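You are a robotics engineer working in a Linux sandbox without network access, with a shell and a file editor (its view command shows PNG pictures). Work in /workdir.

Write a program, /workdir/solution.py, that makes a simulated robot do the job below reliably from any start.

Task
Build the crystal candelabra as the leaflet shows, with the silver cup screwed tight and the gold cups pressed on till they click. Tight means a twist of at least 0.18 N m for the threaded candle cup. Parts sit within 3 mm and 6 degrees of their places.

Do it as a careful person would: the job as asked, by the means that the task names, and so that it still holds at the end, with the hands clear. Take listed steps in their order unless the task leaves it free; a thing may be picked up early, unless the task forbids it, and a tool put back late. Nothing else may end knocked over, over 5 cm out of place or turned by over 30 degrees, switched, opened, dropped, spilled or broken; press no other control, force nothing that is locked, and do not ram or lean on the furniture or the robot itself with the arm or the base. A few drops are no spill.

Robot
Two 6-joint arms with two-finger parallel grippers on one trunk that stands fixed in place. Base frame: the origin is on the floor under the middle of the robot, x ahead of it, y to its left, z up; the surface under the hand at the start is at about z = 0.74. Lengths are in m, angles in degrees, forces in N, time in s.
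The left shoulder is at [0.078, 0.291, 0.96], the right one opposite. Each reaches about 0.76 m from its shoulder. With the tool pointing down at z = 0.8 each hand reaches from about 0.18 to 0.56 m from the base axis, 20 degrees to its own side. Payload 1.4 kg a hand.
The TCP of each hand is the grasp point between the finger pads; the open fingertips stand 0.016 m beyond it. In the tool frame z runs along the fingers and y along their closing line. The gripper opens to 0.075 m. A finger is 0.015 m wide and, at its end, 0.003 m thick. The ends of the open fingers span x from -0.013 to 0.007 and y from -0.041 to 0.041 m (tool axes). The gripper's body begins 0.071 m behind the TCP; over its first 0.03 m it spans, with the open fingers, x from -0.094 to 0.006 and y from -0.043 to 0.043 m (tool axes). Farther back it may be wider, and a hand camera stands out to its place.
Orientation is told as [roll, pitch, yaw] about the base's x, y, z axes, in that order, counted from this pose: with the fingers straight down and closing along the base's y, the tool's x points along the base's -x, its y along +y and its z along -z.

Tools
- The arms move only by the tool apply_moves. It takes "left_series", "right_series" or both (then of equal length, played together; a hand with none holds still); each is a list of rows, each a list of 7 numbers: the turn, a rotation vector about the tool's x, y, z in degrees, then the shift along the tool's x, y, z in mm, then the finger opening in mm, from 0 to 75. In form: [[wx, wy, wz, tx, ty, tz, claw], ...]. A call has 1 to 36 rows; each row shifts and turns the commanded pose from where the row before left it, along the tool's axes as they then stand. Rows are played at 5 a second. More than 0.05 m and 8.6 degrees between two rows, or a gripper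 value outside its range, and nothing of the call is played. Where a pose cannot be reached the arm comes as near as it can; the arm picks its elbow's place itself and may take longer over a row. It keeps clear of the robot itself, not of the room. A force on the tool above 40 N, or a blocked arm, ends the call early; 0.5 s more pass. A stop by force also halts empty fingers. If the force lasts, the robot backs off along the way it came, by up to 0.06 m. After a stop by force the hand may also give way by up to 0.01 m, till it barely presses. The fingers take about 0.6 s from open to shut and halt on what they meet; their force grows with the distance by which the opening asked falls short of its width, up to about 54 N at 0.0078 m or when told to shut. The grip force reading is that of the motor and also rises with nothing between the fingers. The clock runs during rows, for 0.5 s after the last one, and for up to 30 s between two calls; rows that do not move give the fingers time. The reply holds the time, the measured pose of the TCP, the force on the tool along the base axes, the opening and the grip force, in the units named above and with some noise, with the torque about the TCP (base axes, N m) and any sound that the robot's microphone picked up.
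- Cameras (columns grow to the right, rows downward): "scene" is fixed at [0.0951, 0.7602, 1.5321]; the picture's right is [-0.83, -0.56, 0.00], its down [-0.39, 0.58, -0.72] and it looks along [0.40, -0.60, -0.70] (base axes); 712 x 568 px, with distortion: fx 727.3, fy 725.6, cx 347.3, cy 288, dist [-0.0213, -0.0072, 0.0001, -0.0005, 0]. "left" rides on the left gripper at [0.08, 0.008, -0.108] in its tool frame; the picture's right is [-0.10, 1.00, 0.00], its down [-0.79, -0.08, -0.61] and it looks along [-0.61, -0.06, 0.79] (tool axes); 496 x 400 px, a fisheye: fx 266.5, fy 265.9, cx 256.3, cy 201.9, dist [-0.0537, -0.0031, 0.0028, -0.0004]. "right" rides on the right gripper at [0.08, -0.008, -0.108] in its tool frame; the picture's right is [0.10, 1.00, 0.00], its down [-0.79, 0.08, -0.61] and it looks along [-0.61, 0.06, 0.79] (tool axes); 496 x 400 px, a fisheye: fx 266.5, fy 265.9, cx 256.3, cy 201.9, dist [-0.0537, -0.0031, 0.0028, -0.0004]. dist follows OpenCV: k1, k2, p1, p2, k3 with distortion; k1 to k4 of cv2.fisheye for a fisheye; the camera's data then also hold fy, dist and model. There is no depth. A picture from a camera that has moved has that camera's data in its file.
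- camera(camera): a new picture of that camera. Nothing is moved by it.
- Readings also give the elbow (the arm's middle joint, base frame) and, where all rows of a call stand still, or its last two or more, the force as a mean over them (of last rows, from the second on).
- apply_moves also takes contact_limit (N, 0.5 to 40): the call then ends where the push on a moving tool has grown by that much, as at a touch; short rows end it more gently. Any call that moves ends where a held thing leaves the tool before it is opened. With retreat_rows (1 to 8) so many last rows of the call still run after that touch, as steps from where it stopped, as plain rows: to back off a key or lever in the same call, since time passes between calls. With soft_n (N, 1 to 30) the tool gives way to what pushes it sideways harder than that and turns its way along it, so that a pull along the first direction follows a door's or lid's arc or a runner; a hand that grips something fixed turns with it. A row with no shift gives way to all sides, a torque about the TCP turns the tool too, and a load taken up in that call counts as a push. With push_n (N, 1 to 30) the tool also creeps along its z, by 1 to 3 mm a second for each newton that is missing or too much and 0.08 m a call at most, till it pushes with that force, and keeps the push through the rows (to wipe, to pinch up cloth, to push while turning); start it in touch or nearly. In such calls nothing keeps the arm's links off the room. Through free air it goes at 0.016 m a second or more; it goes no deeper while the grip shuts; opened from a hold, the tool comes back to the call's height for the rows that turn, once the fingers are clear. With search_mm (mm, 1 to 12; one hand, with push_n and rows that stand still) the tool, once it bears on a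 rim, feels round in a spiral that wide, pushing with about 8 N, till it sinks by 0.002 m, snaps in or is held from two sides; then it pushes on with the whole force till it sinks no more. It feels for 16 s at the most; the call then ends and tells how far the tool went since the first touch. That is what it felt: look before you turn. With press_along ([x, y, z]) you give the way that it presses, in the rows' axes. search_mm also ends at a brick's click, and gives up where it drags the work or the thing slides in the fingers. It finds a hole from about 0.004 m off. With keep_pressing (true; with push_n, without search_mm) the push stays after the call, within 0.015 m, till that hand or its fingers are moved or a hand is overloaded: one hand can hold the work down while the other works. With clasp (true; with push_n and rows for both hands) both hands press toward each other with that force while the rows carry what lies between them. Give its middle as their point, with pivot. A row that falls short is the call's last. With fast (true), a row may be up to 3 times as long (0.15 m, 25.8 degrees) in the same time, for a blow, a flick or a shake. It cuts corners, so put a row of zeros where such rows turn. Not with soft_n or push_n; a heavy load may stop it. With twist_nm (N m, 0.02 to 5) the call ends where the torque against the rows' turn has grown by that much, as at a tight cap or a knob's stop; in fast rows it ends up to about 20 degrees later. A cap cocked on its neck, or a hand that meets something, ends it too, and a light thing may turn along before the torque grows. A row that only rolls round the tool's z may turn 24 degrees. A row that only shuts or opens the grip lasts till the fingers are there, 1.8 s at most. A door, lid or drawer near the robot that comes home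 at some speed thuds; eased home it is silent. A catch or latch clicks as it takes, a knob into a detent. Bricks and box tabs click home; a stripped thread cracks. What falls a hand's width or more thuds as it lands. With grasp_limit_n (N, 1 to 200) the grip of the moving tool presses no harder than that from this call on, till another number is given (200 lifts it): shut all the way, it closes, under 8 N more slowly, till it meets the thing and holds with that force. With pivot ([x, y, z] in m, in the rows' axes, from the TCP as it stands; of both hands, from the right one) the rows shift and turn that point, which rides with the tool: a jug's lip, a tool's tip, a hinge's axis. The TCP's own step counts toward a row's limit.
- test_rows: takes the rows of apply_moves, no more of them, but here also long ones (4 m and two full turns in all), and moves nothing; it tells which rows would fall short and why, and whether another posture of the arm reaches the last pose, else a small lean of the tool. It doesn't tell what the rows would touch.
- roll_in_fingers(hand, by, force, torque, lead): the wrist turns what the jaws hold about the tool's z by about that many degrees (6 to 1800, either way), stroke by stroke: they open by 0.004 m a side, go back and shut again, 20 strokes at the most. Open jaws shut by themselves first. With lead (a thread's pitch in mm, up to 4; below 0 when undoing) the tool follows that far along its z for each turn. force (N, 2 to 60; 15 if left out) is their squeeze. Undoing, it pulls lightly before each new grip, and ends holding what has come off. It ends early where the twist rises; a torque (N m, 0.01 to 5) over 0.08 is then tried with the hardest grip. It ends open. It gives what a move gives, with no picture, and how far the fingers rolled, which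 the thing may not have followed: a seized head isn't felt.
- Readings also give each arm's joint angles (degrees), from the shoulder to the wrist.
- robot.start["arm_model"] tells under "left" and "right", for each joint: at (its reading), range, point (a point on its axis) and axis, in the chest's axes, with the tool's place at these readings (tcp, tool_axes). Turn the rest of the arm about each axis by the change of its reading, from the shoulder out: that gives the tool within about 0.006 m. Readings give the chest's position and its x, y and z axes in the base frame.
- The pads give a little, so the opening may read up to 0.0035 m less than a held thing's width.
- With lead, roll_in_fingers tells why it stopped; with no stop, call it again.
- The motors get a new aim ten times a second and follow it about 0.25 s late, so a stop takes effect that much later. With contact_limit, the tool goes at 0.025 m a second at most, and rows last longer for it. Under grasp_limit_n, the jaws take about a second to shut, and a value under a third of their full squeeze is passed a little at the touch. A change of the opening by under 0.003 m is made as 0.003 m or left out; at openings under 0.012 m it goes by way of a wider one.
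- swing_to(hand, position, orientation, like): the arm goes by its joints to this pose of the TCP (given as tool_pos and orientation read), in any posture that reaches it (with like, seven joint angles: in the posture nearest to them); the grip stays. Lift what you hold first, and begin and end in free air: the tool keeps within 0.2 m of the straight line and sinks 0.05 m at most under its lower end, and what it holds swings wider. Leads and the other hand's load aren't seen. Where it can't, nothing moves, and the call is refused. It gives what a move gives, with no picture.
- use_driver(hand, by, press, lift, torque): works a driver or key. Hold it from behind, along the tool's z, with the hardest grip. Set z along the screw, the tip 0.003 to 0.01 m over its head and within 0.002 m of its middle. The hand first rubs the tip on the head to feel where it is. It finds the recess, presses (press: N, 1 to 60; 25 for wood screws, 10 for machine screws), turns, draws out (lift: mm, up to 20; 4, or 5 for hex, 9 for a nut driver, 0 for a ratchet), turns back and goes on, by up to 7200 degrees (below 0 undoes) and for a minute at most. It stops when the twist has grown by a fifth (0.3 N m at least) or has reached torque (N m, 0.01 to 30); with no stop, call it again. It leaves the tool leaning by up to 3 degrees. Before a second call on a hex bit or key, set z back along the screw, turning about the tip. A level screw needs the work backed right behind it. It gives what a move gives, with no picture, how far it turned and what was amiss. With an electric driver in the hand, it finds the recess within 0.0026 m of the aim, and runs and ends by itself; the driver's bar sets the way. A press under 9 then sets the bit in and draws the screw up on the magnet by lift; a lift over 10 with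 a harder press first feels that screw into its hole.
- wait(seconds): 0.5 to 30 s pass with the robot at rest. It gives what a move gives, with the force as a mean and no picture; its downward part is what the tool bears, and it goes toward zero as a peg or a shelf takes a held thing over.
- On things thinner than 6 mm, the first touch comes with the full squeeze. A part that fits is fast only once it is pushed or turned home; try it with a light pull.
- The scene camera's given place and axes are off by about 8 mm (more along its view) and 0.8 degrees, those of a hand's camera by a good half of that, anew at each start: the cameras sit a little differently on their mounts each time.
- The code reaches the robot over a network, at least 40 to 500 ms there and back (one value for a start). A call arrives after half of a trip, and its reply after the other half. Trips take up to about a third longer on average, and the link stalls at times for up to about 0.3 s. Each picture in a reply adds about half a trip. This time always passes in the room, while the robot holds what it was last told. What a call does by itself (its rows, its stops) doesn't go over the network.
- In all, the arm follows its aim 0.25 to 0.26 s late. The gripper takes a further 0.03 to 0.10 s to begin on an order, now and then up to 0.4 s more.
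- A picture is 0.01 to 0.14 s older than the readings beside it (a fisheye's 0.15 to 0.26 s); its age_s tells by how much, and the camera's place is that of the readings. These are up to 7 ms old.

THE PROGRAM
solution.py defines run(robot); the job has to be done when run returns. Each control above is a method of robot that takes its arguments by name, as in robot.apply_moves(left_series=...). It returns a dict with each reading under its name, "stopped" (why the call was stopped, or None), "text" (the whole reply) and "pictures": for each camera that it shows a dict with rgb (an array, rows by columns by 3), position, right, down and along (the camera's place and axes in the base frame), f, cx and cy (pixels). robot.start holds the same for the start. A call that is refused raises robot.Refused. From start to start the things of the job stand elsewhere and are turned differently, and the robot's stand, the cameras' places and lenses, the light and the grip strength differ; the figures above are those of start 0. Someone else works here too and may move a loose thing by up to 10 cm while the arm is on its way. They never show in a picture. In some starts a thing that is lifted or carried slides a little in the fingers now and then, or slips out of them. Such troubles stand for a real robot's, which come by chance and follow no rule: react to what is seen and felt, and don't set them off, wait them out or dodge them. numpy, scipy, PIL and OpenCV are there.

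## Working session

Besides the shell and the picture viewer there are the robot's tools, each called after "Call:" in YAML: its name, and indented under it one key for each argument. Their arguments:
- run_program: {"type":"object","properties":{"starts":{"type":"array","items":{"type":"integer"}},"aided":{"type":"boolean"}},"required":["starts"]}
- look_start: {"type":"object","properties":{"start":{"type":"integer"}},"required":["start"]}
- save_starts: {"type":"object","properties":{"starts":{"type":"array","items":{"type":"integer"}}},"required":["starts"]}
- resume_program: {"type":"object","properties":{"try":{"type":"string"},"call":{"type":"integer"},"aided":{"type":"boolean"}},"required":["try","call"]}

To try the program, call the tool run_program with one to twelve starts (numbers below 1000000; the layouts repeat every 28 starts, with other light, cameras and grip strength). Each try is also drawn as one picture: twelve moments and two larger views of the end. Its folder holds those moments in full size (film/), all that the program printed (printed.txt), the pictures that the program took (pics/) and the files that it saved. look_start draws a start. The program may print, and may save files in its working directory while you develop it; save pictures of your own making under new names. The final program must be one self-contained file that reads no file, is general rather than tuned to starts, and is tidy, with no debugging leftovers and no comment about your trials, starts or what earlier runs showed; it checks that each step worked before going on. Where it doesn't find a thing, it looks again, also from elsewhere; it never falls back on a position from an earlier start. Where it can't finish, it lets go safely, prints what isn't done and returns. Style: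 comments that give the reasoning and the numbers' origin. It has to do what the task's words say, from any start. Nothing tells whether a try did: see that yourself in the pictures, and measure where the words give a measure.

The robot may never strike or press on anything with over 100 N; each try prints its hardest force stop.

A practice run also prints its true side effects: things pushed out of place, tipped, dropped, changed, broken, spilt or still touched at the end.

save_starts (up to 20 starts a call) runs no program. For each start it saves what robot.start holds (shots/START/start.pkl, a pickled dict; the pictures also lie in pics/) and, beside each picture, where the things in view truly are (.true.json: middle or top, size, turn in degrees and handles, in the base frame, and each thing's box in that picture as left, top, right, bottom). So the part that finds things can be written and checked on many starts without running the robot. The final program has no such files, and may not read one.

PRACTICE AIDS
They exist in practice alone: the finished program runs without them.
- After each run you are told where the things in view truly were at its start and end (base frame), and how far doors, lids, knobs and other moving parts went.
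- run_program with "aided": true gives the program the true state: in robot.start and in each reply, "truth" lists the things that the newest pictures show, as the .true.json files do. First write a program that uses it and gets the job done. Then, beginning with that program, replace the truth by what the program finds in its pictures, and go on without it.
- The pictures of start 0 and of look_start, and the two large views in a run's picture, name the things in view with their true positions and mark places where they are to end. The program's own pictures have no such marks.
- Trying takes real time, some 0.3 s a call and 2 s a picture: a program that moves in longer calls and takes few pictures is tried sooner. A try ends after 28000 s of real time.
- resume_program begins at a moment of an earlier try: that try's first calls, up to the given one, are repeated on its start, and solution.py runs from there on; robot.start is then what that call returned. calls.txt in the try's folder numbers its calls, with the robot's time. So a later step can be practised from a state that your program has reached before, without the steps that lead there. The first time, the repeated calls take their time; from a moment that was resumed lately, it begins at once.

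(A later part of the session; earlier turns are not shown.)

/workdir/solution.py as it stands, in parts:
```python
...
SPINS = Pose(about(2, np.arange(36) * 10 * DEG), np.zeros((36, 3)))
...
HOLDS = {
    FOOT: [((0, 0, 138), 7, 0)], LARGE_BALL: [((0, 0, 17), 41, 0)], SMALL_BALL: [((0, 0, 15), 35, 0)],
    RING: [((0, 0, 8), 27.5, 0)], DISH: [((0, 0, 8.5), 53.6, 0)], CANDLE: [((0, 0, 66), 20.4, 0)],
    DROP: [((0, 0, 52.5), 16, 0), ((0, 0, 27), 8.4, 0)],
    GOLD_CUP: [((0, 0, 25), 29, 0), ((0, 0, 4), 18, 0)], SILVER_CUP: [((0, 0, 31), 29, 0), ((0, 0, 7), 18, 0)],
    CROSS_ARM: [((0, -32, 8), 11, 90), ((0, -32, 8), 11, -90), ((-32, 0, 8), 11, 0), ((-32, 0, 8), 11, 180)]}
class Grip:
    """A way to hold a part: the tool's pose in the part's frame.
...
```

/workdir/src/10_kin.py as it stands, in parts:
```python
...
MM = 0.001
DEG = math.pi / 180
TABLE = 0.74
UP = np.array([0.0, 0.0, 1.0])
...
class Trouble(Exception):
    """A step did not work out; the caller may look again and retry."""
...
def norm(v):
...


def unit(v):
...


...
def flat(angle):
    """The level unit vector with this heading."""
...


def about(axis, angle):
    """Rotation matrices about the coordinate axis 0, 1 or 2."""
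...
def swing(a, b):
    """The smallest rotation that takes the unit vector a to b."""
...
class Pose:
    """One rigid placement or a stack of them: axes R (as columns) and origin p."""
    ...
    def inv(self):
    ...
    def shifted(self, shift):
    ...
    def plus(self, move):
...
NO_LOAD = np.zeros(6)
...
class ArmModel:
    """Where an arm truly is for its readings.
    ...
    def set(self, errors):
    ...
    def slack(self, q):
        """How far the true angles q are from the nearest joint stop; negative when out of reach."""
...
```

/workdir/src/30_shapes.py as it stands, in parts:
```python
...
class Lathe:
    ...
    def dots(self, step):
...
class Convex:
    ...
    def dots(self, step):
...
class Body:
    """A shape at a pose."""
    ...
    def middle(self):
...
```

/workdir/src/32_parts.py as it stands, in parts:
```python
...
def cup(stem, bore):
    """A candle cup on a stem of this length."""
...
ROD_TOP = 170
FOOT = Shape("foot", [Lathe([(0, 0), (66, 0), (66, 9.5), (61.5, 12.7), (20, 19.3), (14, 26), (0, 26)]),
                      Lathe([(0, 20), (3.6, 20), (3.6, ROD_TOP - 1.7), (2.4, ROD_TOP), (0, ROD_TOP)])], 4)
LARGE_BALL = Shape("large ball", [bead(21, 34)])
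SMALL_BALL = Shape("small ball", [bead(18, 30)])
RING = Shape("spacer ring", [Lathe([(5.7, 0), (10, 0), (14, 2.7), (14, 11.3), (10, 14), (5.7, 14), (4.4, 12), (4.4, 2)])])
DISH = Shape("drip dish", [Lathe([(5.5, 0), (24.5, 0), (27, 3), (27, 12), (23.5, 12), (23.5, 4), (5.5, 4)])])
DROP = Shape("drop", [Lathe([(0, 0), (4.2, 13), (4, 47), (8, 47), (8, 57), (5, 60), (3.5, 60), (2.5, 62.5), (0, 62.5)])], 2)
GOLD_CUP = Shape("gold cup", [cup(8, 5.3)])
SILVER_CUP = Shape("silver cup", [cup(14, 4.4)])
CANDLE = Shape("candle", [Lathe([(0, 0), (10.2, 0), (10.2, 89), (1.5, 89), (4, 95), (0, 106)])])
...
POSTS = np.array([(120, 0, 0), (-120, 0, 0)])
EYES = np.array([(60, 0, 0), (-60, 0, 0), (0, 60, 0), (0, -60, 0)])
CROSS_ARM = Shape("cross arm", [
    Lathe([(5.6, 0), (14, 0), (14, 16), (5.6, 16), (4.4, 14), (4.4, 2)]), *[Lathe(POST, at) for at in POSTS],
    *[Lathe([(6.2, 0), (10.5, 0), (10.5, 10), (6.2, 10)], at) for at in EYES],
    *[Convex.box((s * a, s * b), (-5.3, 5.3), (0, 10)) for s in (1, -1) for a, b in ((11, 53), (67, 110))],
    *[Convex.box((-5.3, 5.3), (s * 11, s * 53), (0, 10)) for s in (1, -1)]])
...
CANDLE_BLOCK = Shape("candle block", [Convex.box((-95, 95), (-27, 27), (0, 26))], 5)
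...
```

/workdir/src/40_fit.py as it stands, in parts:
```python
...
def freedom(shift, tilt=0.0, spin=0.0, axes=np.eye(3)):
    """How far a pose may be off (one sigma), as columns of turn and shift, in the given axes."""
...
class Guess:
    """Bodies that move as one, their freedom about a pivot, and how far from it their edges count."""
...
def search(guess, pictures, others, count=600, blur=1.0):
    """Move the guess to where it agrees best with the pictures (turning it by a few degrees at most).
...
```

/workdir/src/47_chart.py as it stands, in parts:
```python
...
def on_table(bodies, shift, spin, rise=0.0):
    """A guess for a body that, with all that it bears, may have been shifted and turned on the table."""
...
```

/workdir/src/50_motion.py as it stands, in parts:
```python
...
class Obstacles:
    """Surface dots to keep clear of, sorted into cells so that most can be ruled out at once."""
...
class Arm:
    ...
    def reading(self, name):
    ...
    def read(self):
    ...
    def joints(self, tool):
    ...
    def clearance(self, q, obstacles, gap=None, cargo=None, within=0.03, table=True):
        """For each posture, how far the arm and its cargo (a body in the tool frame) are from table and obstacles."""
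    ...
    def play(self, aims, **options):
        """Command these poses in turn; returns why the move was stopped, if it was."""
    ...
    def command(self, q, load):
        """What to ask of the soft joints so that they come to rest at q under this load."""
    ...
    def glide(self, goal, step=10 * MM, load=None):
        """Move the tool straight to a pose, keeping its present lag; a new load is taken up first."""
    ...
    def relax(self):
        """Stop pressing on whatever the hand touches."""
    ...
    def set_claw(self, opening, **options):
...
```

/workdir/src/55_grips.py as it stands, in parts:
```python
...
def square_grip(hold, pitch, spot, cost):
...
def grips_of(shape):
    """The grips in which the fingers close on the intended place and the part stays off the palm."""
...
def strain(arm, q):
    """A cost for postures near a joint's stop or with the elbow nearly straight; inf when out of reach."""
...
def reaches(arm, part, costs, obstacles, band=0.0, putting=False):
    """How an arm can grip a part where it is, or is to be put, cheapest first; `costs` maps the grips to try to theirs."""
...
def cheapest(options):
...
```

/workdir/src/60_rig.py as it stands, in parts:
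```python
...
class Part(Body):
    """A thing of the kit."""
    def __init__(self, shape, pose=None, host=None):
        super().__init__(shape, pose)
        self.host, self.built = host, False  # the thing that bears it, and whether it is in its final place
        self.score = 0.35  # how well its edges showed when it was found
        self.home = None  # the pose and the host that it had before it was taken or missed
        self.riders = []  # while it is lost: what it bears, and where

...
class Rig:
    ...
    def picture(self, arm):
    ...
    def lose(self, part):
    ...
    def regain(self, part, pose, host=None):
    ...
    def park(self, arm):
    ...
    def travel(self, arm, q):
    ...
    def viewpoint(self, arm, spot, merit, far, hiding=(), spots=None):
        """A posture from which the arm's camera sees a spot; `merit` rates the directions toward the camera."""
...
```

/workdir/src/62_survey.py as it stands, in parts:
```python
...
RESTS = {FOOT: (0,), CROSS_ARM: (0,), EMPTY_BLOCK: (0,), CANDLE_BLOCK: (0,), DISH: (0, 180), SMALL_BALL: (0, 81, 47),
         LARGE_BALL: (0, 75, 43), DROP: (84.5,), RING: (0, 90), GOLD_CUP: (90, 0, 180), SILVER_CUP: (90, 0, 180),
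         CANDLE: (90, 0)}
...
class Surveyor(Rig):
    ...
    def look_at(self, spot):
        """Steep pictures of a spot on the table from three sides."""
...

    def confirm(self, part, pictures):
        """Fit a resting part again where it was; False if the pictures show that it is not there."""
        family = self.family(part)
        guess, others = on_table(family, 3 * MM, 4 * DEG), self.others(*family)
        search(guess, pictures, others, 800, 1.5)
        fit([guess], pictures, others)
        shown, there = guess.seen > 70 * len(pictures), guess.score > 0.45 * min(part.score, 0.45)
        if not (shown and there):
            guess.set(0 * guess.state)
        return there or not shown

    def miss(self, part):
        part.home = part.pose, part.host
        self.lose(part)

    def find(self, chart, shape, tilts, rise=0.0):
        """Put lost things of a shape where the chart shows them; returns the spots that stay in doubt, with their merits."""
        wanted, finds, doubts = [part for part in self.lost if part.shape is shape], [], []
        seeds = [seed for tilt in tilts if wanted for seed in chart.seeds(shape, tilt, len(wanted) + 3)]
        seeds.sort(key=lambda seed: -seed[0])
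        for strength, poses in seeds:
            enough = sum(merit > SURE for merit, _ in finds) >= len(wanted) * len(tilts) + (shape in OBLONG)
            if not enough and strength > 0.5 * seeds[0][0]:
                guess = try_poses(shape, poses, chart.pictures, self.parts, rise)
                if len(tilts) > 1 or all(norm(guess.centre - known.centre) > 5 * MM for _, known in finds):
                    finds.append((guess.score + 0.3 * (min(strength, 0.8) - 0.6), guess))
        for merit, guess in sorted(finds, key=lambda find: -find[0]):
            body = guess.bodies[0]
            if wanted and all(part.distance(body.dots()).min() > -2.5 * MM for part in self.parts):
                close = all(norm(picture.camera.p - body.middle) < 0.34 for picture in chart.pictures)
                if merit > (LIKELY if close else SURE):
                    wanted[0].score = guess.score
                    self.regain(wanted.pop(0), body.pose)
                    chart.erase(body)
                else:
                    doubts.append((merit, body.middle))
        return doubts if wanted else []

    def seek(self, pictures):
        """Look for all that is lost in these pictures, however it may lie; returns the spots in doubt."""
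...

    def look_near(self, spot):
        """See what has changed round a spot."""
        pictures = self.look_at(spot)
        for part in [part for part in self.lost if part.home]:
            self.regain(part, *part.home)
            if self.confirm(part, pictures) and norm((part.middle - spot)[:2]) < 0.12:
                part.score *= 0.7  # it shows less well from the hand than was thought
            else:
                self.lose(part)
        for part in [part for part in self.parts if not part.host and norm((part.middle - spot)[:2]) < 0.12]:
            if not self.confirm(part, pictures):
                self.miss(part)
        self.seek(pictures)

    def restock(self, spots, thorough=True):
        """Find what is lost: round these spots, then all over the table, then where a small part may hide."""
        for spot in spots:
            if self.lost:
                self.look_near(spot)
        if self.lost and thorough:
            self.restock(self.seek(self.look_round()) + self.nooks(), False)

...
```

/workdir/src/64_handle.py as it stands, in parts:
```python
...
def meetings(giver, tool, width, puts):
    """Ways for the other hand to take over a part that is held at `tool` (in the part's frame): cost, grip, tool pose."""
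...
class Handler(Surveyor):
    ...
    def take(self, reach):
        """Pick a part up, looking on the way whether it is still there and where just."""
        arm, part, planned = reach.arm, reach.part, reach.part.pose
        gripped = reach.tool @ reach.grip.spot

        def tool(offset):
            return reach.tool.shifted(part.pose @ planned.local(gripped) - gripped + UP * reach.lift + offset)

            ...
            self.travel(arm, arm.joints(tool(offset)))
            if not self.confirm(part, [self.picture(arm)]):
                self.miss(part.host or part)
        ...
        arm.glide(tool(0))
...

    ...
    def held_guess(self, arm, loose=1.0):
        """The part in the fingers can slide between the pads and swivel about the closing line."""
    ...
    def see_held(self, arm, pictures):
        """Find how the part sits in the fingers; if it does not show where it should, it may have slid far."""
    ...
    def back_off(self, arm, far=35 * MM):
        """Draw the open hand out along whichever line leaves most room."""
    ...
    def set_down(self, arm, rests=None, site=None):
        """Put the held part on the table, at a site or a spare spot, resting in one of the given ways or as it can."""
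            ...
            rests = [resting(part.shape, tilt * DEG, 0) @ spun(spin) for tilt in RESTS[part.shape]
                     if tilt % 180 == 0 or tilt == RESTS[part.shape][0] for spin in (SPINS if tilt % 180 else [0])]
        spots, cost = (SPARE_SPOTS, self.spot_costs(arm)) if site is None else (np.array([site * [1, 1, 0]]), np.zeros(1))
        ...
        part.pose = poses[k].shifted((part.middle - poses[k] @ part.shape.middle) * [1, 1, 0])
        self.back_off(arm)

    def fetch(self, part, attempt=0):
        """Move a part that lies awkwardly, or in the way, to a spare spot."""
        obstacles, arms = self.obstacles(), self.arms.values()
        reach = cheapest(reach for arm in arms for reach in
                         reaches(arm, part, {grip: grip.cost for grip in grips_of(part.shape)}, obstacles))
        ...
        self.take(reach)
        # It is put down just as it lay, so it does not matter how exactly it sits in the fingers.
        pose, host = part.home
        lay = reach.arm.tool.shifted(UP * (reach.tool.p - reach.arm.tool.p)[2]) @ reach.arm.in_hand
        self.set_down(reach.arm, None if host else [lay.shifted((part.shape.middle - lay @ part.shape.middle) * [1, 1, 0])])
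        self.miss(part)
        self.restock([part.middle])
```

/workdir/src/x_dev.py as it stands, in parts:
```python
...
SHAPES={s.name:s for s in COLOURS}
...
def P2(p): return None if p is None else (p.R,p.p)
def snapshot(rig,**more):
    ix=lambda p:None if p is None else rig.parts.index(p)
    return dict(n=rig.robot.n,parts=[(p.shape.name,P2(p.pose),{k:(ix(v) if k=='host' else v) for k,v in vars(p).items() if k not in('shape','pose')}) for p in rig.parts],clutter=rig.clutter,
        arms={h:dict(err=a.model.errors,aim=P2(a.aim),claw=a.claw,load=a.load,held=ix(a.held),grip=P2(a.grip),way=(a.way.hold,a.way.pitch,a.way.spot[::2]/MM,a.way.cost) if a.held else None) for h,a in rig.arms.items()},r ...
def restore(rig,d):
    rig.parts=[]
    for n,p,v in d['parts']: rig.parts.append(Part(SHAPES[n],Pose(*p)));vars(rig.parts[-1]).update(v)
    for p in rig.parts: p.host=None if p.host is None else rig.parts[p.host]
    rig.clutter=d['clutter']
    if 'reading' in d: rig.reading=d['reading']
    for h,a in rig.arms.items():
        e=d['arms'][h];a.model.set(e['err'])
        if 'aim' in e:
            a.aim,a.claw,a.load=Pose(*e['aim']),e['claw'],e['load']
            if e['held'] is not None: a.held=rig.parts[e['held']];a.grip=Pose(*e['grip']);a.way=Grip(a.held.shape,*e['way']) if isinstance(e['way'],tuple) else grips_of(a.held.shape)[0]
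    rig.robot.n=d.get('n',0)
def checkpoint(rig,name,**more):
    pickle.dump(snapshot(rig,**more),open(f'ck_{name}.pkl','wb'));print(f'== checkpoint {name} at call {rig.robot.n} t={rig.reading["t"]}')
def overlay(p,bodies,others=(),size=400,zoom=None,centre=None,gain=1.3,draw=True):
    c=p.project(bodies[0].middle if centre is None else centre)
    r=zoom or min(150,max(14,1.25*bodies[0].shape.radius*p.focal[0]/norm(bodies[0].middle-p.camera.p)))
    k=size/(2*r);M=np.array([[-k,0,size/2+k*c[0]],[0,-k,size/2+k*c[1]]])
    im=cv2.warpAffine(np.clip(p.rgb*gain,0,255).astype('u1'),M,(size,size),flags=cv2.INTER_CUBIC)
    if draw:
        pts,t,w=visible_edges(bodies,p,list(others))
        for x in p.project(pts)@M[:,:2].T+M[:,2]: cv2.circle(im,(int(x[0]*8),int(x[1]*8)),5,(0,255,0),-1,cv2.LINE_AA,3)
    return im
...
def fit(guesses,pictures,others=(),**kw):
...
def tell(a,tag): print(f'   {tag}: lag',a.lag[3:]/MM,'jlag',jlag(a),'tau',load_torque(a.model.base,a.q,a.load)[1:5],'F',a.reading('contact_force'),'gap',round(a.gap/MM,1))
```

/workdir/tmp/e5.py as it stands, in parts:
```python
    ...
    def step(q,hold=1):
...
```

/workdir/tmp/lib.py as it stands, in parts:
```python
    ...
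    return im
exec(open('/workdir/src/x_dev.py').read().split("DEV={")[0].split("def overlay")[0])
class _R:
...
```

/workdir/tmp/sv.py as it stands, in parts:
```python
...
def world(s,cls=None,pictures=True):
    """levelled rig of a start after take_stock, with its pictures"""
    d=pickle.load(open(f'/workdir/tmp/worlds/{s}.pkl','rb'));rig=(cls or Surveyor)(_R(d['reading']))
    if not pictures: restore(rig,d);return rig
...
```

```bash
cd /workdir; python3 - <<'E'
p='/workdir/src/62_survey.py';s=open(p).read()
a=s.index('    def confirm(');b=s.index('    def find(')
s=s[:a]+'''    def confirm(self, part, pictures):
        """Fit a resting part again where it was: True if it is there, False if not, None if the pictures do not tell."""
        family = self.family(part)
        guess, others = on_table(family, 3 * MM, 4 * DEG), self.others(*family)
        search(guess, pictures, others, 800, 1.5)
        fit([guess], pictures, others)
        # A part that has been missed before and found again may just show badly from where the hand looks.
        there = guess.score > 0.45 * min(part.score, 0.45) * 0.75**part.misses if guess.seen > 70 * len(pictures) else None
        if not there:
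            guess.set(0 * guess.state)
        return there

    def miss(self, part):
        part.home, part.misses = (part.pose, part.host), part.misses + 1
        self.lose(part)

'''+s[b:]
a=s.index('    def look_near(');b=s.index('    def restock(')
s=s[:a]+'''    def look_near(self, spot):
        """See what has changed round a spot."""
        pictures = self.look_at(spot)
        for part in [part for part in self.parts if not part.host and norm((part.middle - spot)[:2]) < 0.12]:
            if self.confirm(part, pictures) is False:
                self.miss(part)
        self.seek(pictures)
        for part in [part for part in self.lost if part.home]:
            self.regain(part, *part.home)
            if not self.confirm(part, pictures):
                self.lose(part)

'''+s[b:]
s=s.replace("there = guess.score > 0.45 * min(part.score, 0.45) * 0.75**part.misses if","there = bool(guess.score > 0.45 * min(part.score, 0.45) * 0.75**part.misses) if")
open(p,'w').write(s)
p='/workdir/src/60_rig.py';s=open(p).read()
s=s.replace("        self.score = 0.35  # how well its edges showed when it was found\n","        self.score, self.misses = 0.35, 0  # how well its edges showed when it was found, and how often it was missed\n")
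open(p,'w').write(s)
p='/workdir/src/64_handle.py';s=open(p).read()
s=s.replace("if not self.confirm(part, [self.picture(arm)]):","if self.confirm(part, [self.picture(arm)]) is False:")
s=s.replace("if tilt % 180 == 0 or tilt == RESTS[part.shape][0] for spin in (SPINS if tilt % 180 else [0])]","if tilt in (0, RESTS[part.shape][0]) for spin in (SPINS if tilt else [0])]")
a=s.index("        # It is put down just as")
s=s[:a]+'''        # It is put down just as it lay, so it does not matter how exactly it sits in the fingers.
        lay = part.pose.shifted(np.r_[-part.middle[:2], (reach.tool.p - reach.arm.tool.p)[2]])
        self.set_down(reach.arm, None if part.home[1] else [lay])
        self.restock([part.middle])
'''
s=s.replace('''        self.back_off(arm)

    def fetch''','''        self.back_off(arm)
        if site is None:  # it may roll
            part.home = part.pose, None
            self.lose(part)

    def fetch''')
open(p,'w').write(s)
E
cat > src/66_seat.py <<'E'


# ======================================================================================
# Bringing parts to their seats
# ======================================================================================

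# How far the fingers should lean from a part's axis when they seat it, and within how much (degrees): enough
# for the camera to see the part's lower end and for the wrist to stay within its range, but no more.
PITCHES = {FOOT: (36, 12), DROP: (15, 60), GOLD_CUP: (20, 25), SILVER_CUP: (20, 25), CANDLE: (45, 25)}
PLAY = {DROP: 1.5, CANDLE: 0.8}  # how near to its seat's middle a part is brought before it enters (mm); else 0.6
HANDOVER = 1.5  # its cost
THREAD = 1.25 * MM
FROM_ABOVE = square_grip(HOLDS[SILVER_CUP][0], 0, (-2, 2), 0.0)


class Seat:
    """Where a part belongs on its host (mm, host's frame), and the height at which it first engages."""

    def __init__(self, shape, host, place, top):
        self.shape, self.host, self.place, self.play = shape, host, np.array(place) * MM, PLAY.get(shape, 0.6) * MM
        self.mouth = np.r_[self.place[:2], top * MM]
        self.depth = self.mouth[2] - self.place[2]

    def entered(self):
        """The part far enough in to be let go; the cross arm points across the table."""
        return Body(self.shape, Pose(about(2, 90 * DEG), self.host.pose @ self.mouth - UP * min(self.depth, 12 * MM)))


def ways_to_put(arm, body, obstacles):
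    """How an arm can hold a part at this end pose, cheapest first."""
    pitch, spread = PITCHES.get(body.shape, (30, 25))
    costs = {grip: grip.cost + 0.5 * ((grip.pitch - pitch) / spread) ** 2 for grip in grips_of(body.shape) if grip.seats}
    return reaches(arm, body, {grip: cost for grip, cost in costs.items() if cost < 4}, obstacles, 4.0, putting=True)


class Fitter(Handler):
    """Seats parts under the eyes of both cameras."""

    def plan(self, parts, target):
        """The cheapest way to bring one of these parts to a target: cost, reach, and the other hand's ways if it takes over."""
        obstacles, plans = self.obstacles(), []
        puts = {arm: ways_to_put(arm, target, self.obstacles(but=parts[:len(parts) == 1])) for arm in self.arms.values()}
        for arm in puts:
            for part in parts:
                costs = {put.grip: put.cost for put in puts[arm]}
                plans += [(reach.cost, reach, None) for reach in reaches(arm, part, costs, obstacles)]
        for arm in puts if target.shape is not FOOT else ():
            costs = {grip: grip.cost for grip in grips_of(target.shape)}
            takes = [reach for part in parts for reach in reaches(arm, part, costs, obstacles, 2.0)] if puts[arm.other] else []
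            for reach in sorted(takes, key=lambda reach: reach.cost)[:16]:
                if not plans or reach.cost + puts[arm.other][0].cost + HANDOVER < cheapest(plans)[0]:
                    plans += [(reach.cost + cost + HANDOVER, reach, puts[arm.other])
                              for cost, _, _ in meetings(arm, reach.grip.tool, reach.grip.width, puts[arm.other])[:1]]
        return cheapest(plans)

    def present(self, arm, seat):
        """Hold the part over its seat, with the other hand's camera on the spot; False if this arm cannot."""
        actual = arm.grip._replace(tool=arm.in_hand.inv())
        put = cheapest(reaches(arm, seat.entered(), {actual: 0.0}, self.obstacles(), putting=True))
        if put:
            self.travel(arm, arm.joints(put.tool.shifted(put.way)))
            self.watch(arm, seat.host.pose @ seat.mouth)
        return bool(put)

    def watch(self, arm, spot):
        """Put the other hand where it sees the spot from the side, square to this hand's line of sight."""
        own = unit(((arm.tool @ arm.model.mount).p - spot) * [1, 1, 0])

        def merit(out):
            return -4 * (out @ own + 0.35) ** 2 - 6 * (out[:, 2] - 0.35) ** 2

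        spots = spot + np.array([(x, y, 3) for x in (-9, 9) for y in (-9, 9)]) * MM
        self.travel(arm.other, self.viewpoint(arm.other, spot, merit, (0.14, 0.26), arm.bodies() + self.parts, spots))

    def see_build(self, pictures, swung=2.5 * DEG):
        """Follow the work as a whole, which no single stray edge can lead astray."""
        whole = self.family(next(part for part in self.parts if part.shape is FOOT))
        others = self.others(*whole)
        search(Guess(whole, freedom(np.array([2, 2, 0.5]) * MM)), pictures, others)
        # The cross arm is loose on the rod until the silver cup clamps it.
        swinging = [self.family(part) for part in whole if part.shape is CROSS_ARM]
        guesses = [Guess([part for part in whole if part not in sum(swinging, [])], freedom(np.array([1, 1, 0.5]) * MM))]
        for bodies in swinging:
            guesses.append(Guess(bodies, freedom(0.4 * MM, 1 * DEG, swung), bodies[0].pose.p))
            search(guesses[1], pictures, self.others(*bodies))
        fit(guesses, pictures, others, reach=3, play=2)
        return guesses

    def aim(self, arm, seat, host):
        """Look at the held part and its seat's mouth with both cameras; `host` is moved to where the mouth shows."""
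        pictures, part = [self.picture(arm), self.picture(arm.other)], arm.held
        if host is None:
            self.see_build(pictures)
            self.see_held(arm, pictures)
            host = Body(seat.host.shape, seat.host.pose)
        held, mouth = self.held_guess(arm), Guess([host], freedom(0.7 * MM), host.pose @ seat.mouth, 35 * MM)
        others = self.others(part, seat.host)
        search(held, pictures, others + [host])
        search(mouth, pictures, others + [part], 150)
        fit([held, mouth], pictures, others, reach=3, play=2)
        arm.in_hand = arm.tool.inv() @ part.pose
        return host

    def hold_at(self, arm, place, up=UP):
        """Bring the held part upright, with its lowest point to a place."""
        pose = arm.held.pose
        arm.glide(Pose(swing(pose.axis, up) @ pose.R, place) @ arm.in_hand.inv())

    def line_up(self, arm, seat, aside):
        """Bring the held part just above its seat's mouth; returns the host as the cameras see it there."""
        part, up = arm.held, seat.host.pose.axis
        host = self.aim(arm, seat, None)
        self.hold_at(arm, host.pose @ seat.mouth + up * 6 * MM + aside, up)
        mouth = self.aim(arm, seat, host).pose @ seat.mouth + aside
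        # Always coming down, so that friction holds the joints back the same way as in the entry.
        for rise in (4, 3, 2.5, 2):
            if norm((part.pose.p - mouth)[:2]) < seat.play:
                break
            self.hold_at(arm, mouth + up * rise * MM, up)
        return host

    def lower(self, arm, depth, step):
        """Move the held part straight down; returns how far it fell short."""
        before = arm.held.pose.p
        arm.glide(arm.tool.shifted(-UP * depth), step)
        return depth - (before - arm.held.pose.p)[2]

    def enter(self, arm, seat):
        """Start the held part on its seat. A blocked part shows as lag, since the soft wrist gives first."""
        part = arm.held
        # If it does not go in where the cameras show the seat, it is tried a little to each side.
        for aside in np.r_[np.zeros((2, 3)), flat(np.array([0, 180, 90, 270]) * DEG) * 1.2 * MM]:
            host = self.line_up(arm, seat, aside)
            mouth = host.pose @ seat.mouth
            for depth in (3 * MM, min(8 * MM, seat.depth - 1.5 * MM)):
                self.lower(arm, part.pose.p[2] - mouth[2] + depth, 2.5 * MM)
                if mouth[2] - part.pose.p[2] < depth - 2.5 * MM or norm((part.pose.p - mouth)[:2]) > 3 * MM + seat.play:
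                    break
            else:
                return host
            arm.relax()
            self.hold_at(arm, mouth + UP * 14 * MM)
        raise Trouble(f"the {part} does not go onto its place")

    def sink(self, arm, seat, host):
        """Take the part down as far as the hand has room to; it slides the rest."""
        depths = np.linspace(0, arm.held.pose.p[2] - (host.pose @ seat.place)[2], 40)
        q = arm.joints(arm.tool.shifted(-UP * depths[:, None]))
        ok = arm.model.slack(q) > 1 * DEG
        ok[ok] = arm.clearance(q[ok], self.obstacles(arm), arm.gap + 6 * MM) > 2.5 * MM
        left = depths[max(0, np.argmin(np.r_[ok, False]) - 1)] - 1 * MM
        while left > 1 * MM:
            depth = min(left, 40 * MM)
            left -= depth
            if self.lower(arm, depth, 6 * MM) > 4 * MM:
                break

    def sits(self, part, seat, pictures):
        """Whether the part shows in its seat; it is then taken as built."""
        self.see_build(pictures)
        part.pose = Pose(swing(part.pose.axis, seat.host.pose.axis) @ part.pose.R, seat.host.pose @ seat.place)
        guess = Guess([part], freedom(np.array([1, 1, 2.5]) * MM, 2 * DEG, 3 * DEG * (part.shape is CROSS_ARM)))
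        search(guess, pictures, self.others(part))
        fit([guess], pictures, self.others(part), play=2)
        off = part.pose.p - seat.host.pose @ seat.place
        part.built = guess.score > 0.15 and norm(off) < 3 * MM
        part.host = seat.host if part.built else None
        return part.built

    def press(self, arm):
        """Push a gold cup straight down its peg until it clicks; True if it did.

        That takes some 10 N; at about 21 N the foot would tip over its rim.
        """
        arm.set_claw(0, grasp_limit_n=45)
        tool, lag = arm.tool, arm.lag * [1, 1, 1, 1, 1, 0]
        for push in (4, 7, 10, 12, 14, 16, 18, 19.5):
            if "snap" not in self.heard:
                tool = tool.shifted(UP * (arm.tool.p - tool.p)[2])
                arm.load = np.r_[UP * push, arm.in_hand.p]
                arm.play([arm.command(arm.joints(tool), arm.load).plus(lag)] * 3)
        arm.glide(arm.tool, load=NO_LOAD)
        return "snap" in self.heard

    def screw(self, cup):
        """Run the silver cup down its thread stroke by stroke, then tighten it."""
        obstacles = self.obstacles(but=[cup])
        arm, tools = max(((arm, stroke_range(arm, cup, obstacles)) for arm in self.arms.values()), key=lambda c: len(c[1].p))
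        count = len(tools.p)
        above = [arm.joints(tools.shifted(UP * 32 * MM)), arm.joints(tools.shifted(UP * 16 * MM))]
        at = np.argmin(strain(arm, above[0]) + strain(arm, above[1]) + 0.01 * np.arange(count))
        self.park(arm.other)
        arm.claw = 43 * MM
        self.travel(arm, above[0][at])
        self.see_build([self.picture(arm)])
        tools, sunk = tools.shifted(cup.pose.p - (tools[0] @ FROM_ABOVE.tool.inv()).p), 0.0
        arm.glide(tools[at], 6 * MM)

        def stroke(to, down=0.0, **options):
            steps = np.linspace(at, to, abs(to - at) + 1).astype(int)
            line = tools[steps].shifted(-UP * np.linspace(sunk, sunk + down, len(steps))[:, None])
            line = arm.command(arm.joints(line), NO_LOAD)
            stopped = arm.play([line[k] for k in [*range(len(steps)), -1, -1]], **options)
            return stopped, int(np.argmin(norm(tools.R[:, :, 0] - arm.tool.R[:, 0])))

        for _ in range(24):
            _, at = stroke(0)
            arm.set_claw(0, grasp_limit_n=30)
            stopped, at = stroke(count - 1, THREAD * count * 7.5 / 360, twist_nm=0.12)
            sunk = min(sunk + THREAD * at * 7.5 / 360, 5 * MM)
            arm.set_claw(43 * MM)
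            if stopped:
                break
        _, at = stroke(max(0, count // 2 - 6))
        arm.set_claw(0, grasp_limit_n=200)
        while at < count - 1:
            at += 1
            stroke(at)
            twist = arm.reading("ft_torque")[2]
            print("   twist", twist, at, count, sunk)
            if twist > 0.33:
                break
        arm.relax()
        arm.set_claw(43 * MM)
        cup.pose = cup.pose.shifted(-UP * sunk)
        self.back_off(arm)


def stroke_range(arm, cup, obstacles):
    """The longest run of tool poses round the cup, clockwise from above, that an arm can pass through."""
    tools = Pose(about(2, np.arange(240, -240, -7.5) * DEG), cup.pose.p) @ FROM_ABOVE.tool
    q = arm.joints(tools)
    ok = (arm.model.slack(q) > 4 * DEG) & (arm.model.slack(arm.joints(tools.shifted(UP * 3 * MM))) > 3 * DEG)
    ok[ok] = arm.clearance(q[ok], obstacles, 43 * MM) > 4 * MM
    runs, _ = ndimage.label(ok)
    return tools[np.nonzero(runs == 1 + np.argmax(np.bincount(runs, minlength=2)[1:]))[0]]
E
cat > src/70_build.py <<'E'


# ======================================================================================
# The job
# ======================================================================================

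# The leaflet's steps: the part, the step whose part bears it, its place on that one and the height at which
# it first engages (mm). The heights add up from the parts' sizes. The far drop is hung first, so that the
# hand need not reach over the others.
STEPS = [(FOOT, None, (0, 0, 0), 0),
         *[(shape, 0, (0, 0, z), ROD_TOP) for shape, z in ((LARGE_BALL, 26), (RING, 60), (LARGE_BALL, 74), (CROSS_ARM, 108))],
         *[(DROP, 4, eye - (0, 0, 37), 10) for eye in EYES[[3, 0, 1, 2]]],
         (SMALL_BALL, 0, (0, 0, 124), ROD_TOP), (DISH, 0, (0, 0, 154), ROD_TOP),
         *[(DISH, 4, post + (0, 0, 28), 42) for post in POSTS],
         (SILVER_CUP, 0, (0, 0, 163), ROD_TOP), *[(GOLD_CUP, 4, post + (0, 0, 34), 42) for post in POSTS],
         (CANDLE, 13, (0, 0, 19), 41), (CANDLE, 14, (0, 0, 13), 35), (CANDLE, 15, (0, 0, 13), 35)]


def ghost_at(site):
    """The finished candelabra at a site, step by step."""
    bodies = [Body(FOOT, Pose(about(2, 90 * DEG), site))]
    for shape, host, place, _ in STEPS[1:]:
        bodies.append(Body(shape, bodies[host].pose @ Pose(np.eye(3), np.array(place) * MM)))
    return bodies
E
cat > tmp/site.py <<'E'
from sv import *
rig=world(0,Fitter,pictures=False);rig.parts=[];rig.clutter=np.zeros((0,3))
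for a in rig.arms.values(): a.model.set(ArmModel.USUAL.copy())
for x in map(float,sys.argv[1:]):
  for y in (0,.04,.08,.12,.16):
    G=ghost_at(np.array([x,y,TABLE]));out=[];t=time.time()
    for k in (1,4,5,6,7,8,10,11,12,13,14,15,16,17,18):
        shape,h,place,top=STEPS[k];seat=Seat(shape,G[h],place,top);obs=Obstacles([b.dots() for b in G[:k]])
        c=[min([r.cost for r in ways_to_put(a,seat.entered(),obs)]+[9.9]) for a in rig.arms.values()]
        out.append('/'.join(f'{v:.1f}' if v<9 else ' - ' for v in c))
    obs=Obstacles([b.dots() for b in G[:13]])
    print(x,y,' '.join(out),[len(stroke_range(a,G[13],obs).p) for a in rig.arms.values()],flush=True)
E
mv tmp/site.py tmp/sitemap.py
sed -i 's/(cls or Surveyor)/(cls or Fitter)/' tmp/sv.py
python3 - <<'E'
p='/workdir/src/x_dev.py';s=open(p).read()
a=s.index('def snapshot');b=s.index('def checkpoint')
s=s[:a]+'''def snapshot(rig,**more):
    allp=rig.parts+rig.lost+[r for p in rig.lost for r,_ in p.riders]
    ix=lambda p:None if p is None else allp.index(p)
    def enc(p):
        return dict(host=ix(p.host),built=p.built,score=p.score,misses=p.misses,home=p.home and (P2(p.home[0]),ix(p.home[1])),riders=[(ix(r),P2(q)) for r,q in p.riders] if p in rig.lost else [])
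    return dict(n=rig.robot.n,parts=[(p.shape.name,P2(p.pose),enc(p)) for p in allp],counts=(len(rig.parts),len(rig.lost)),clutter=rig.clutter,
        ghost=[(b.shape.name,P2(b.pose)) for b in getattr(rig,'ghost',[])],build=[ix(p) for p in getattr(rig,'build',[])],
        arms={h:dict(err=a.model.errors,aim=P2(a.aim),claw=a.claw,load=a.load,held=ix(a.held),in_hand=P2(a.in_hand),width=a.width,g=a.held and (P2(a.grip.tool),)+tuple(a.grip)[1:]) for h,a in rig.arms.items()},reading={k:v for k,v in rig.reading.items() if k not in('pictures','truth')},**more)
def restore(rig,d):
    allp=[]
    for n,p,v in d['parts']: allp.append(Part(SHAPES[n],p and Pose(*p)));vars(allp[-1]).update(v)
    at=lambda i:None if i is None else allp[i]
    for p in allp: p.host=at(p.host);p.home=p.home and (Pose(*p.home[0]),at(p.home[1]));p.riders=[(at(i),Pose(*q)) for i,q in p.riders]
    a,b=d.get('counts',(len(allp),0));rig.parts,rig.lost=allp[:a],allp[a:a+b]
    if 'counts' not in d:
        for p in allp:
            if p.shape is CANDLE: p.host=[q for q in allp if q.shape is CANDLE_BLOCK][0]
    rig.clutter=d['clutter'];rig.ghost=[Body(SHAPES[n],Pose(*p)) for n,p in d.get('ghost',[])];rig.build=[at(i) for i in d.get('build',[])]
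    if 'reading' in d: rig.reading=d['reading']
    for h,a in rig.arms.items():
        e=d['arms'][h];a.model.set(e['err'])
        if 'aim' in e:
            a.aim,a.claw,a.load=Pose(*e['aim']),e['claw'],e['load']
            if e['held'] is not None and 'g' in e: a.held=at(e['held']);a.in_hand=Pose(*e['in_hand']);a.width=e['width'];a.grip=Grip(Pose(*e['g'][0]),*e['g'][1:])
    rig.robot.n=d.get('n',0)
'''+s[b:]
open(p,'w').write(s)
E
cd tmp; export OMP_NUM_THREADS=1 OPENBLAS_NUM_THREADS=1; echo "ball arm dropfar dropL dropR dropnear dish0 dishL dishR silver goldL goldR c0 cL cR"; time (python3 -u sitemap.py .30 .33 .36 > s1.txt 2>&1 & python3 -u sitemap.py .39 .42 .45 > s2.txt 2>&1; wait); cat s1.txt s2.txt
```

```text
ball arm dropfar dropL dropR dropnear dish0 dishL dishR silver goldL goldR c0 cL cR
0.3 0 0.0/0.0 0.4/0.4 0.0/0.0 0.0/0.0 0.0/0.0 0.0/0.0 0.0/0.0 0.0/0.0 0.0/0.0 0.0/0.0 0.3/0.3 0.3/0.3 0.0/0.0 0.0/0.0 0.0/0.0 [32, 32]
0.3 0.04 0.0/0.0 0.3/0.4 0.0/0.0 0.0/0.0 0.0/0.0 0.0/0.0 0.0/0.0 0.0/0.0 0.0/0.0 0.0/0.0 0.3/0.3 0.3/0.3 0.0/0.0 0.0/0.0 0.0/0.0 [32, 16]
0.3 0.08 0.0/0.0 0.3/0.4 0.0/0.0 0.0/0.0 0.0/0.0 0.0/0.0 0.0/0.0 0.0/0.0 0.0/0.0 0.0/0.0 0.3/0.4 0.3/0.3 0.0/0.0 0.0/0.0 0.0/0.0 [32, 5]
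0.3 0.12 0.0/0.0 0.2/0.5 0.0/0.0 0.0/0.0 0.0/0.0 0.0/0.0 0.0/0.0 0.0/0.0 0.0/0.0 0.0/0.0 0.3/0.6 0.3/0.3 0.0/0.0 0.1/0.0 0.0/0.0 [33, 0]
0.3 0.16 0.0/0.0 0.1/0.6 0.0/0.0 0.0/0.0 0.0/0.0 0.0/0.0 0.0/0.0 0.0/0.1 0.0/0.0 0.0/0.0 0.3/0.9 0.3/0.3 0.0/0.0 0.1/0.1 0.0/0.0 [33, 0]
0.33 0 0.0/0.0 0.3/0.3 0.0/0.0 0.0/0.0 0.0/0.0 0.0/0.0 0.0/0.0 0.0/0.0 0.0/0.0 0.0/0.0 0.3/0.3 0.3/0.3 0.0/0.0 0.0/0.0 0.0/0.0 [32, 32]
0.33 0.04 0.0/0.0 0.3/0.4 0.0/0.0 0.0/0.0 0.0/0.0 0.0/0.0 0.0/0.0 0.0/0.0 0.0/0.0 0.0/0.0 0.3/0.3 0.3/0.3 0.0/0.0 0.0/0.0 0.0/0.0 [32, 8]
0.33 0.08 0.0/0.0 0.2/0.4 0.0/0.0 0.0/0.0 0.0/0.0 0.0/0.0 0.0/0.0 0.0/0.0 0.0/0.0 0.0/0.0 0.3/0.5 0.3/0.3 0.0/0.0 0.0/0.0 0.0/0.0 [32, 2]
0.33 0.12 0.0/0.0 0.2/0.4 0.0/0.0 0.0/0.0 0.0/0.0 0.0/0.0 0.0/0.0 0.0/0.0 0.0/0.0 0.0/0.0 0.3/0.8 0.3/0.3 0.0/0.0 0.0/0.0 0.0/0.0 [32, 0]
0.33 0.16 0.0/0.0 0.1/0.7 0.0/0.0 0.0/0.1 0.0/0.0 0.0/0.0 0.0/0.0 0.0/0.3 0.0/0.0 0.0/0.1 0.3/1.0 0.3/0.3 0.0/0.0 0.0/0.1 0.0/0.0 [32, 0]
0.36 0 0.0/0.0 0.3/0.3 0.0/0.0 0.0/0.0 0.0/0.0 0.0/0.0 0.0/0.0 0.0/0.0 0.0/0.0 0.0/0.0 0.3/0.3 0.3/0.3 0.0/0.0 0.0/0.0 0.0/0.0 [11, 11]
0.36 0.04 0.0/0.0 0.2/0.3 0.0/0.0 0.0/0.0 0.0/0.0 0.0/0.0 0.0/0.0 0.0/0.0 0.0/0.0 0.0/0.0 0.3/0.4 0.3/0.3 0.0/0.0 0.0/0.0 0.0/0.0 [32, 5]
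0.36 0.08 0.0/0.0 0.2/0.4 0.0/0.0 0.0/0.0 0.0/0.0 0.0/0.0 0.0/0.0 0.0/0.0 0.0/0.0 0.0/0.0 0.3/0.6 0.3/0.3 0.0/0.0 0.0/0.0 0.0/0.0 [32, 0]
0.36 0.12 0.0/0.0 0.1/0.5 0.0/0.0 0.0/0.0 0.0/0.0 0.0/0.0 0.0/0.0 0.0/0.1 0.0/0.0 0.0/0.0 0.3/0.8 0.3/0.3 0.0/0.0 0.0/0.0 0.0/0.0 [32, 0]
0.36 0.16 0.0/0.0 0.1/0.6 0.0/0.1 0.0/0.1 0.0/0.0 0.0/0.0 0.0/0.0 0.0/0.3 0.0/0.0 0.0/0.1 0.3/1.0 0.3/0.3 0.0/0.0 0.0/0.2 0.0/0.0 [32, 0]
0.39 0 0.0/0.0 0.2/0.2 0.0/0.0 0.0/0.0 0.0/0.0 0.0/0.0 0.0/0.0 0.0/0.0 0.0/0.0 0.0/0.0 0.3/0.3 0.3/0.3 0.0/0.0 0.0/0.0 0.0/0.0 [6, 6]
0.39 0.04 0.0/0.0 0.2/0.3 0.0/0.0 0.0/0.0 0.0/0.0 0.0/0.0 0.0/0.0 0.0/0.0 0.0/0.0 0.0/0.0 0.3/0.4 0.3/0.3 0.0/0.0 0.0/0.0 0.0/0.0 [13, 1]
0.39 0.08 0.0/0.0 0.2/0.3 0.0/0.0 0.0/0.0 0.0/0.0 0.0/0.0 0.0/0.0 0.0/0.0 0.0/0.0 0.0/0.0 0.3/0.7 0.3/0.3 0.0/0.0 0.0/0.0 0.0/0.0 [32, 0]
0.39 0.12 0.0/0.0 0.1/0.4 0.0/0.0 0.0/0.1 0.0/0.0 0.0/0.0 0.0/0.0 0.0/0.1 0.0/0.0 0.0/0.1 0.3/1.0 0.3/0.3 0.0/0.0 0.0/0.1 0.0/0.0 [32, 0]
0.39 0.16 0.0/0.0 0.1/0.7 0.0/0.1 0.0/0.1 0.0/0.0 0.0/0.0 0.0/0.0 0.0/0.5 0.0/0.0 0.0/0.2 0.3/1.3 0.3/0.3 0.0/0.0 0.0/0.2 0.0/0.0 [32, 0]
0.42 0 0.0/0.0 0.2/0.2 0.0/0.0 0.0/0.0 0.0/0.0 0.0/0.0 0.0/0.0 0.0/0.0 0.0/0.0 0.0/0.0 0.3/0.4 0.4/0.3 0.0/0.0 0.0/0.0 0.0/0.0 [2, 2]
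0.42 0.04 0.0/0.0 0.2/0.3 0.0/0.0 0.0/0.0 0.0/0.0 0.0/0.0 0.0/0.0 0.0/0.0 0.0/0.0 0.0/0.0 0.3/0.6 0.3/0.3 0.0/0.0 0.0/0.0 0.0/0.0 [7, 0]
0.42 0.08 0.0/0.0 0.1/0.3 0.0/0.0 0.0/0.0 0.0/0.0 0.0/0.0 0.0/0.0 0.0/0.1 0.0/0.0 0.0/0.0 0.3/0.7 0.3/0.3 0.0/0.0 0.0/0.0 0.0/0.0 [12, 0]
0.42 0.12 0.0/0.0 0.1/0.4 0.0/0.1 0.0/0.1 0.0/0.0 0.0/0.0 0.0/0.0 0.0/0.3 0.0/0.0 0.0/0.1 0.3/1.0 0.3/0.3 0.0/0.0 0.0/0.1 0.0/0.0 [32, 0]
0.42 0.16 0.0/0.0 0.1/0.8 0.0/0.1 0.0/0.2 0.0/0.0 0.0/0.0 0.0/0.0 0.0/0.6 0.0/0.0 0.0/0.2 0.3/1.4 0.3/0.3 0.0/0.0 0.0/0.4 0.0/0.0 [32, 0]
0.45 0 0.0/0.0 0.2/0.2 0.0/0.0 0.0/0.0 0.0/0.0 0.0/0.0 0.0/0.0 0.0/0.0 0.0/0.0 0.0/0.0 0.3/0.6 0.6/0.3 0.0/0.0 0.0/0.0 0.0/0.0 [0, 0]
0.45 0.04 0.0/0.0 0.2/0.2 0.0/0.0 0.0/0.0 0.0/0.0 0.0/0.0 0.0/0.0 0.0/0.0 0.0/0.0 0.0/0.0 0.3/0.7 0.4/0.3 0.0/0.0 0.0/0.0 0.0/0.0 [2, 0]
0.45 0.08 0.0/0.0 0.1/0.3 0.0/0.1 0.0/0.1 0.0/0.0 0.0/0.0 0.0/0.0 0.0/0.2 0.0/0.0 0.0/0.1 0.3/1.0 0.3/0.3 0.0/0.0 0.0/0.1 0.0/0.0 [5, 0]
0.45 0.12 0.0/0.0 0.1/0.4 0.0/0.1 0.0/0.1 0.0/0.0 0.0/0.0 0.0/0.0 0.0/0.5 0.0/0.0 0.0/0.2 0.3/1.3 0.3/0.3 0.0/0.0 0.0/0.2 0.0/0.0 [10, 0]
0.45 0.16 0.0/0.1 0.1/0.8 0.0/0.2 0.0/0.2 0.0/0.0 0.0/0.0 0.0/0.1 0.0/1.0 0.0/0.0 0.0/0.4 0.3/1.6 0.3/0.3 0.0/0.0 0.0/0.4 0.0/0.0 [32, 0]
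real	0m48.389s
user	1m29.502s
sys	0m1.533s
```

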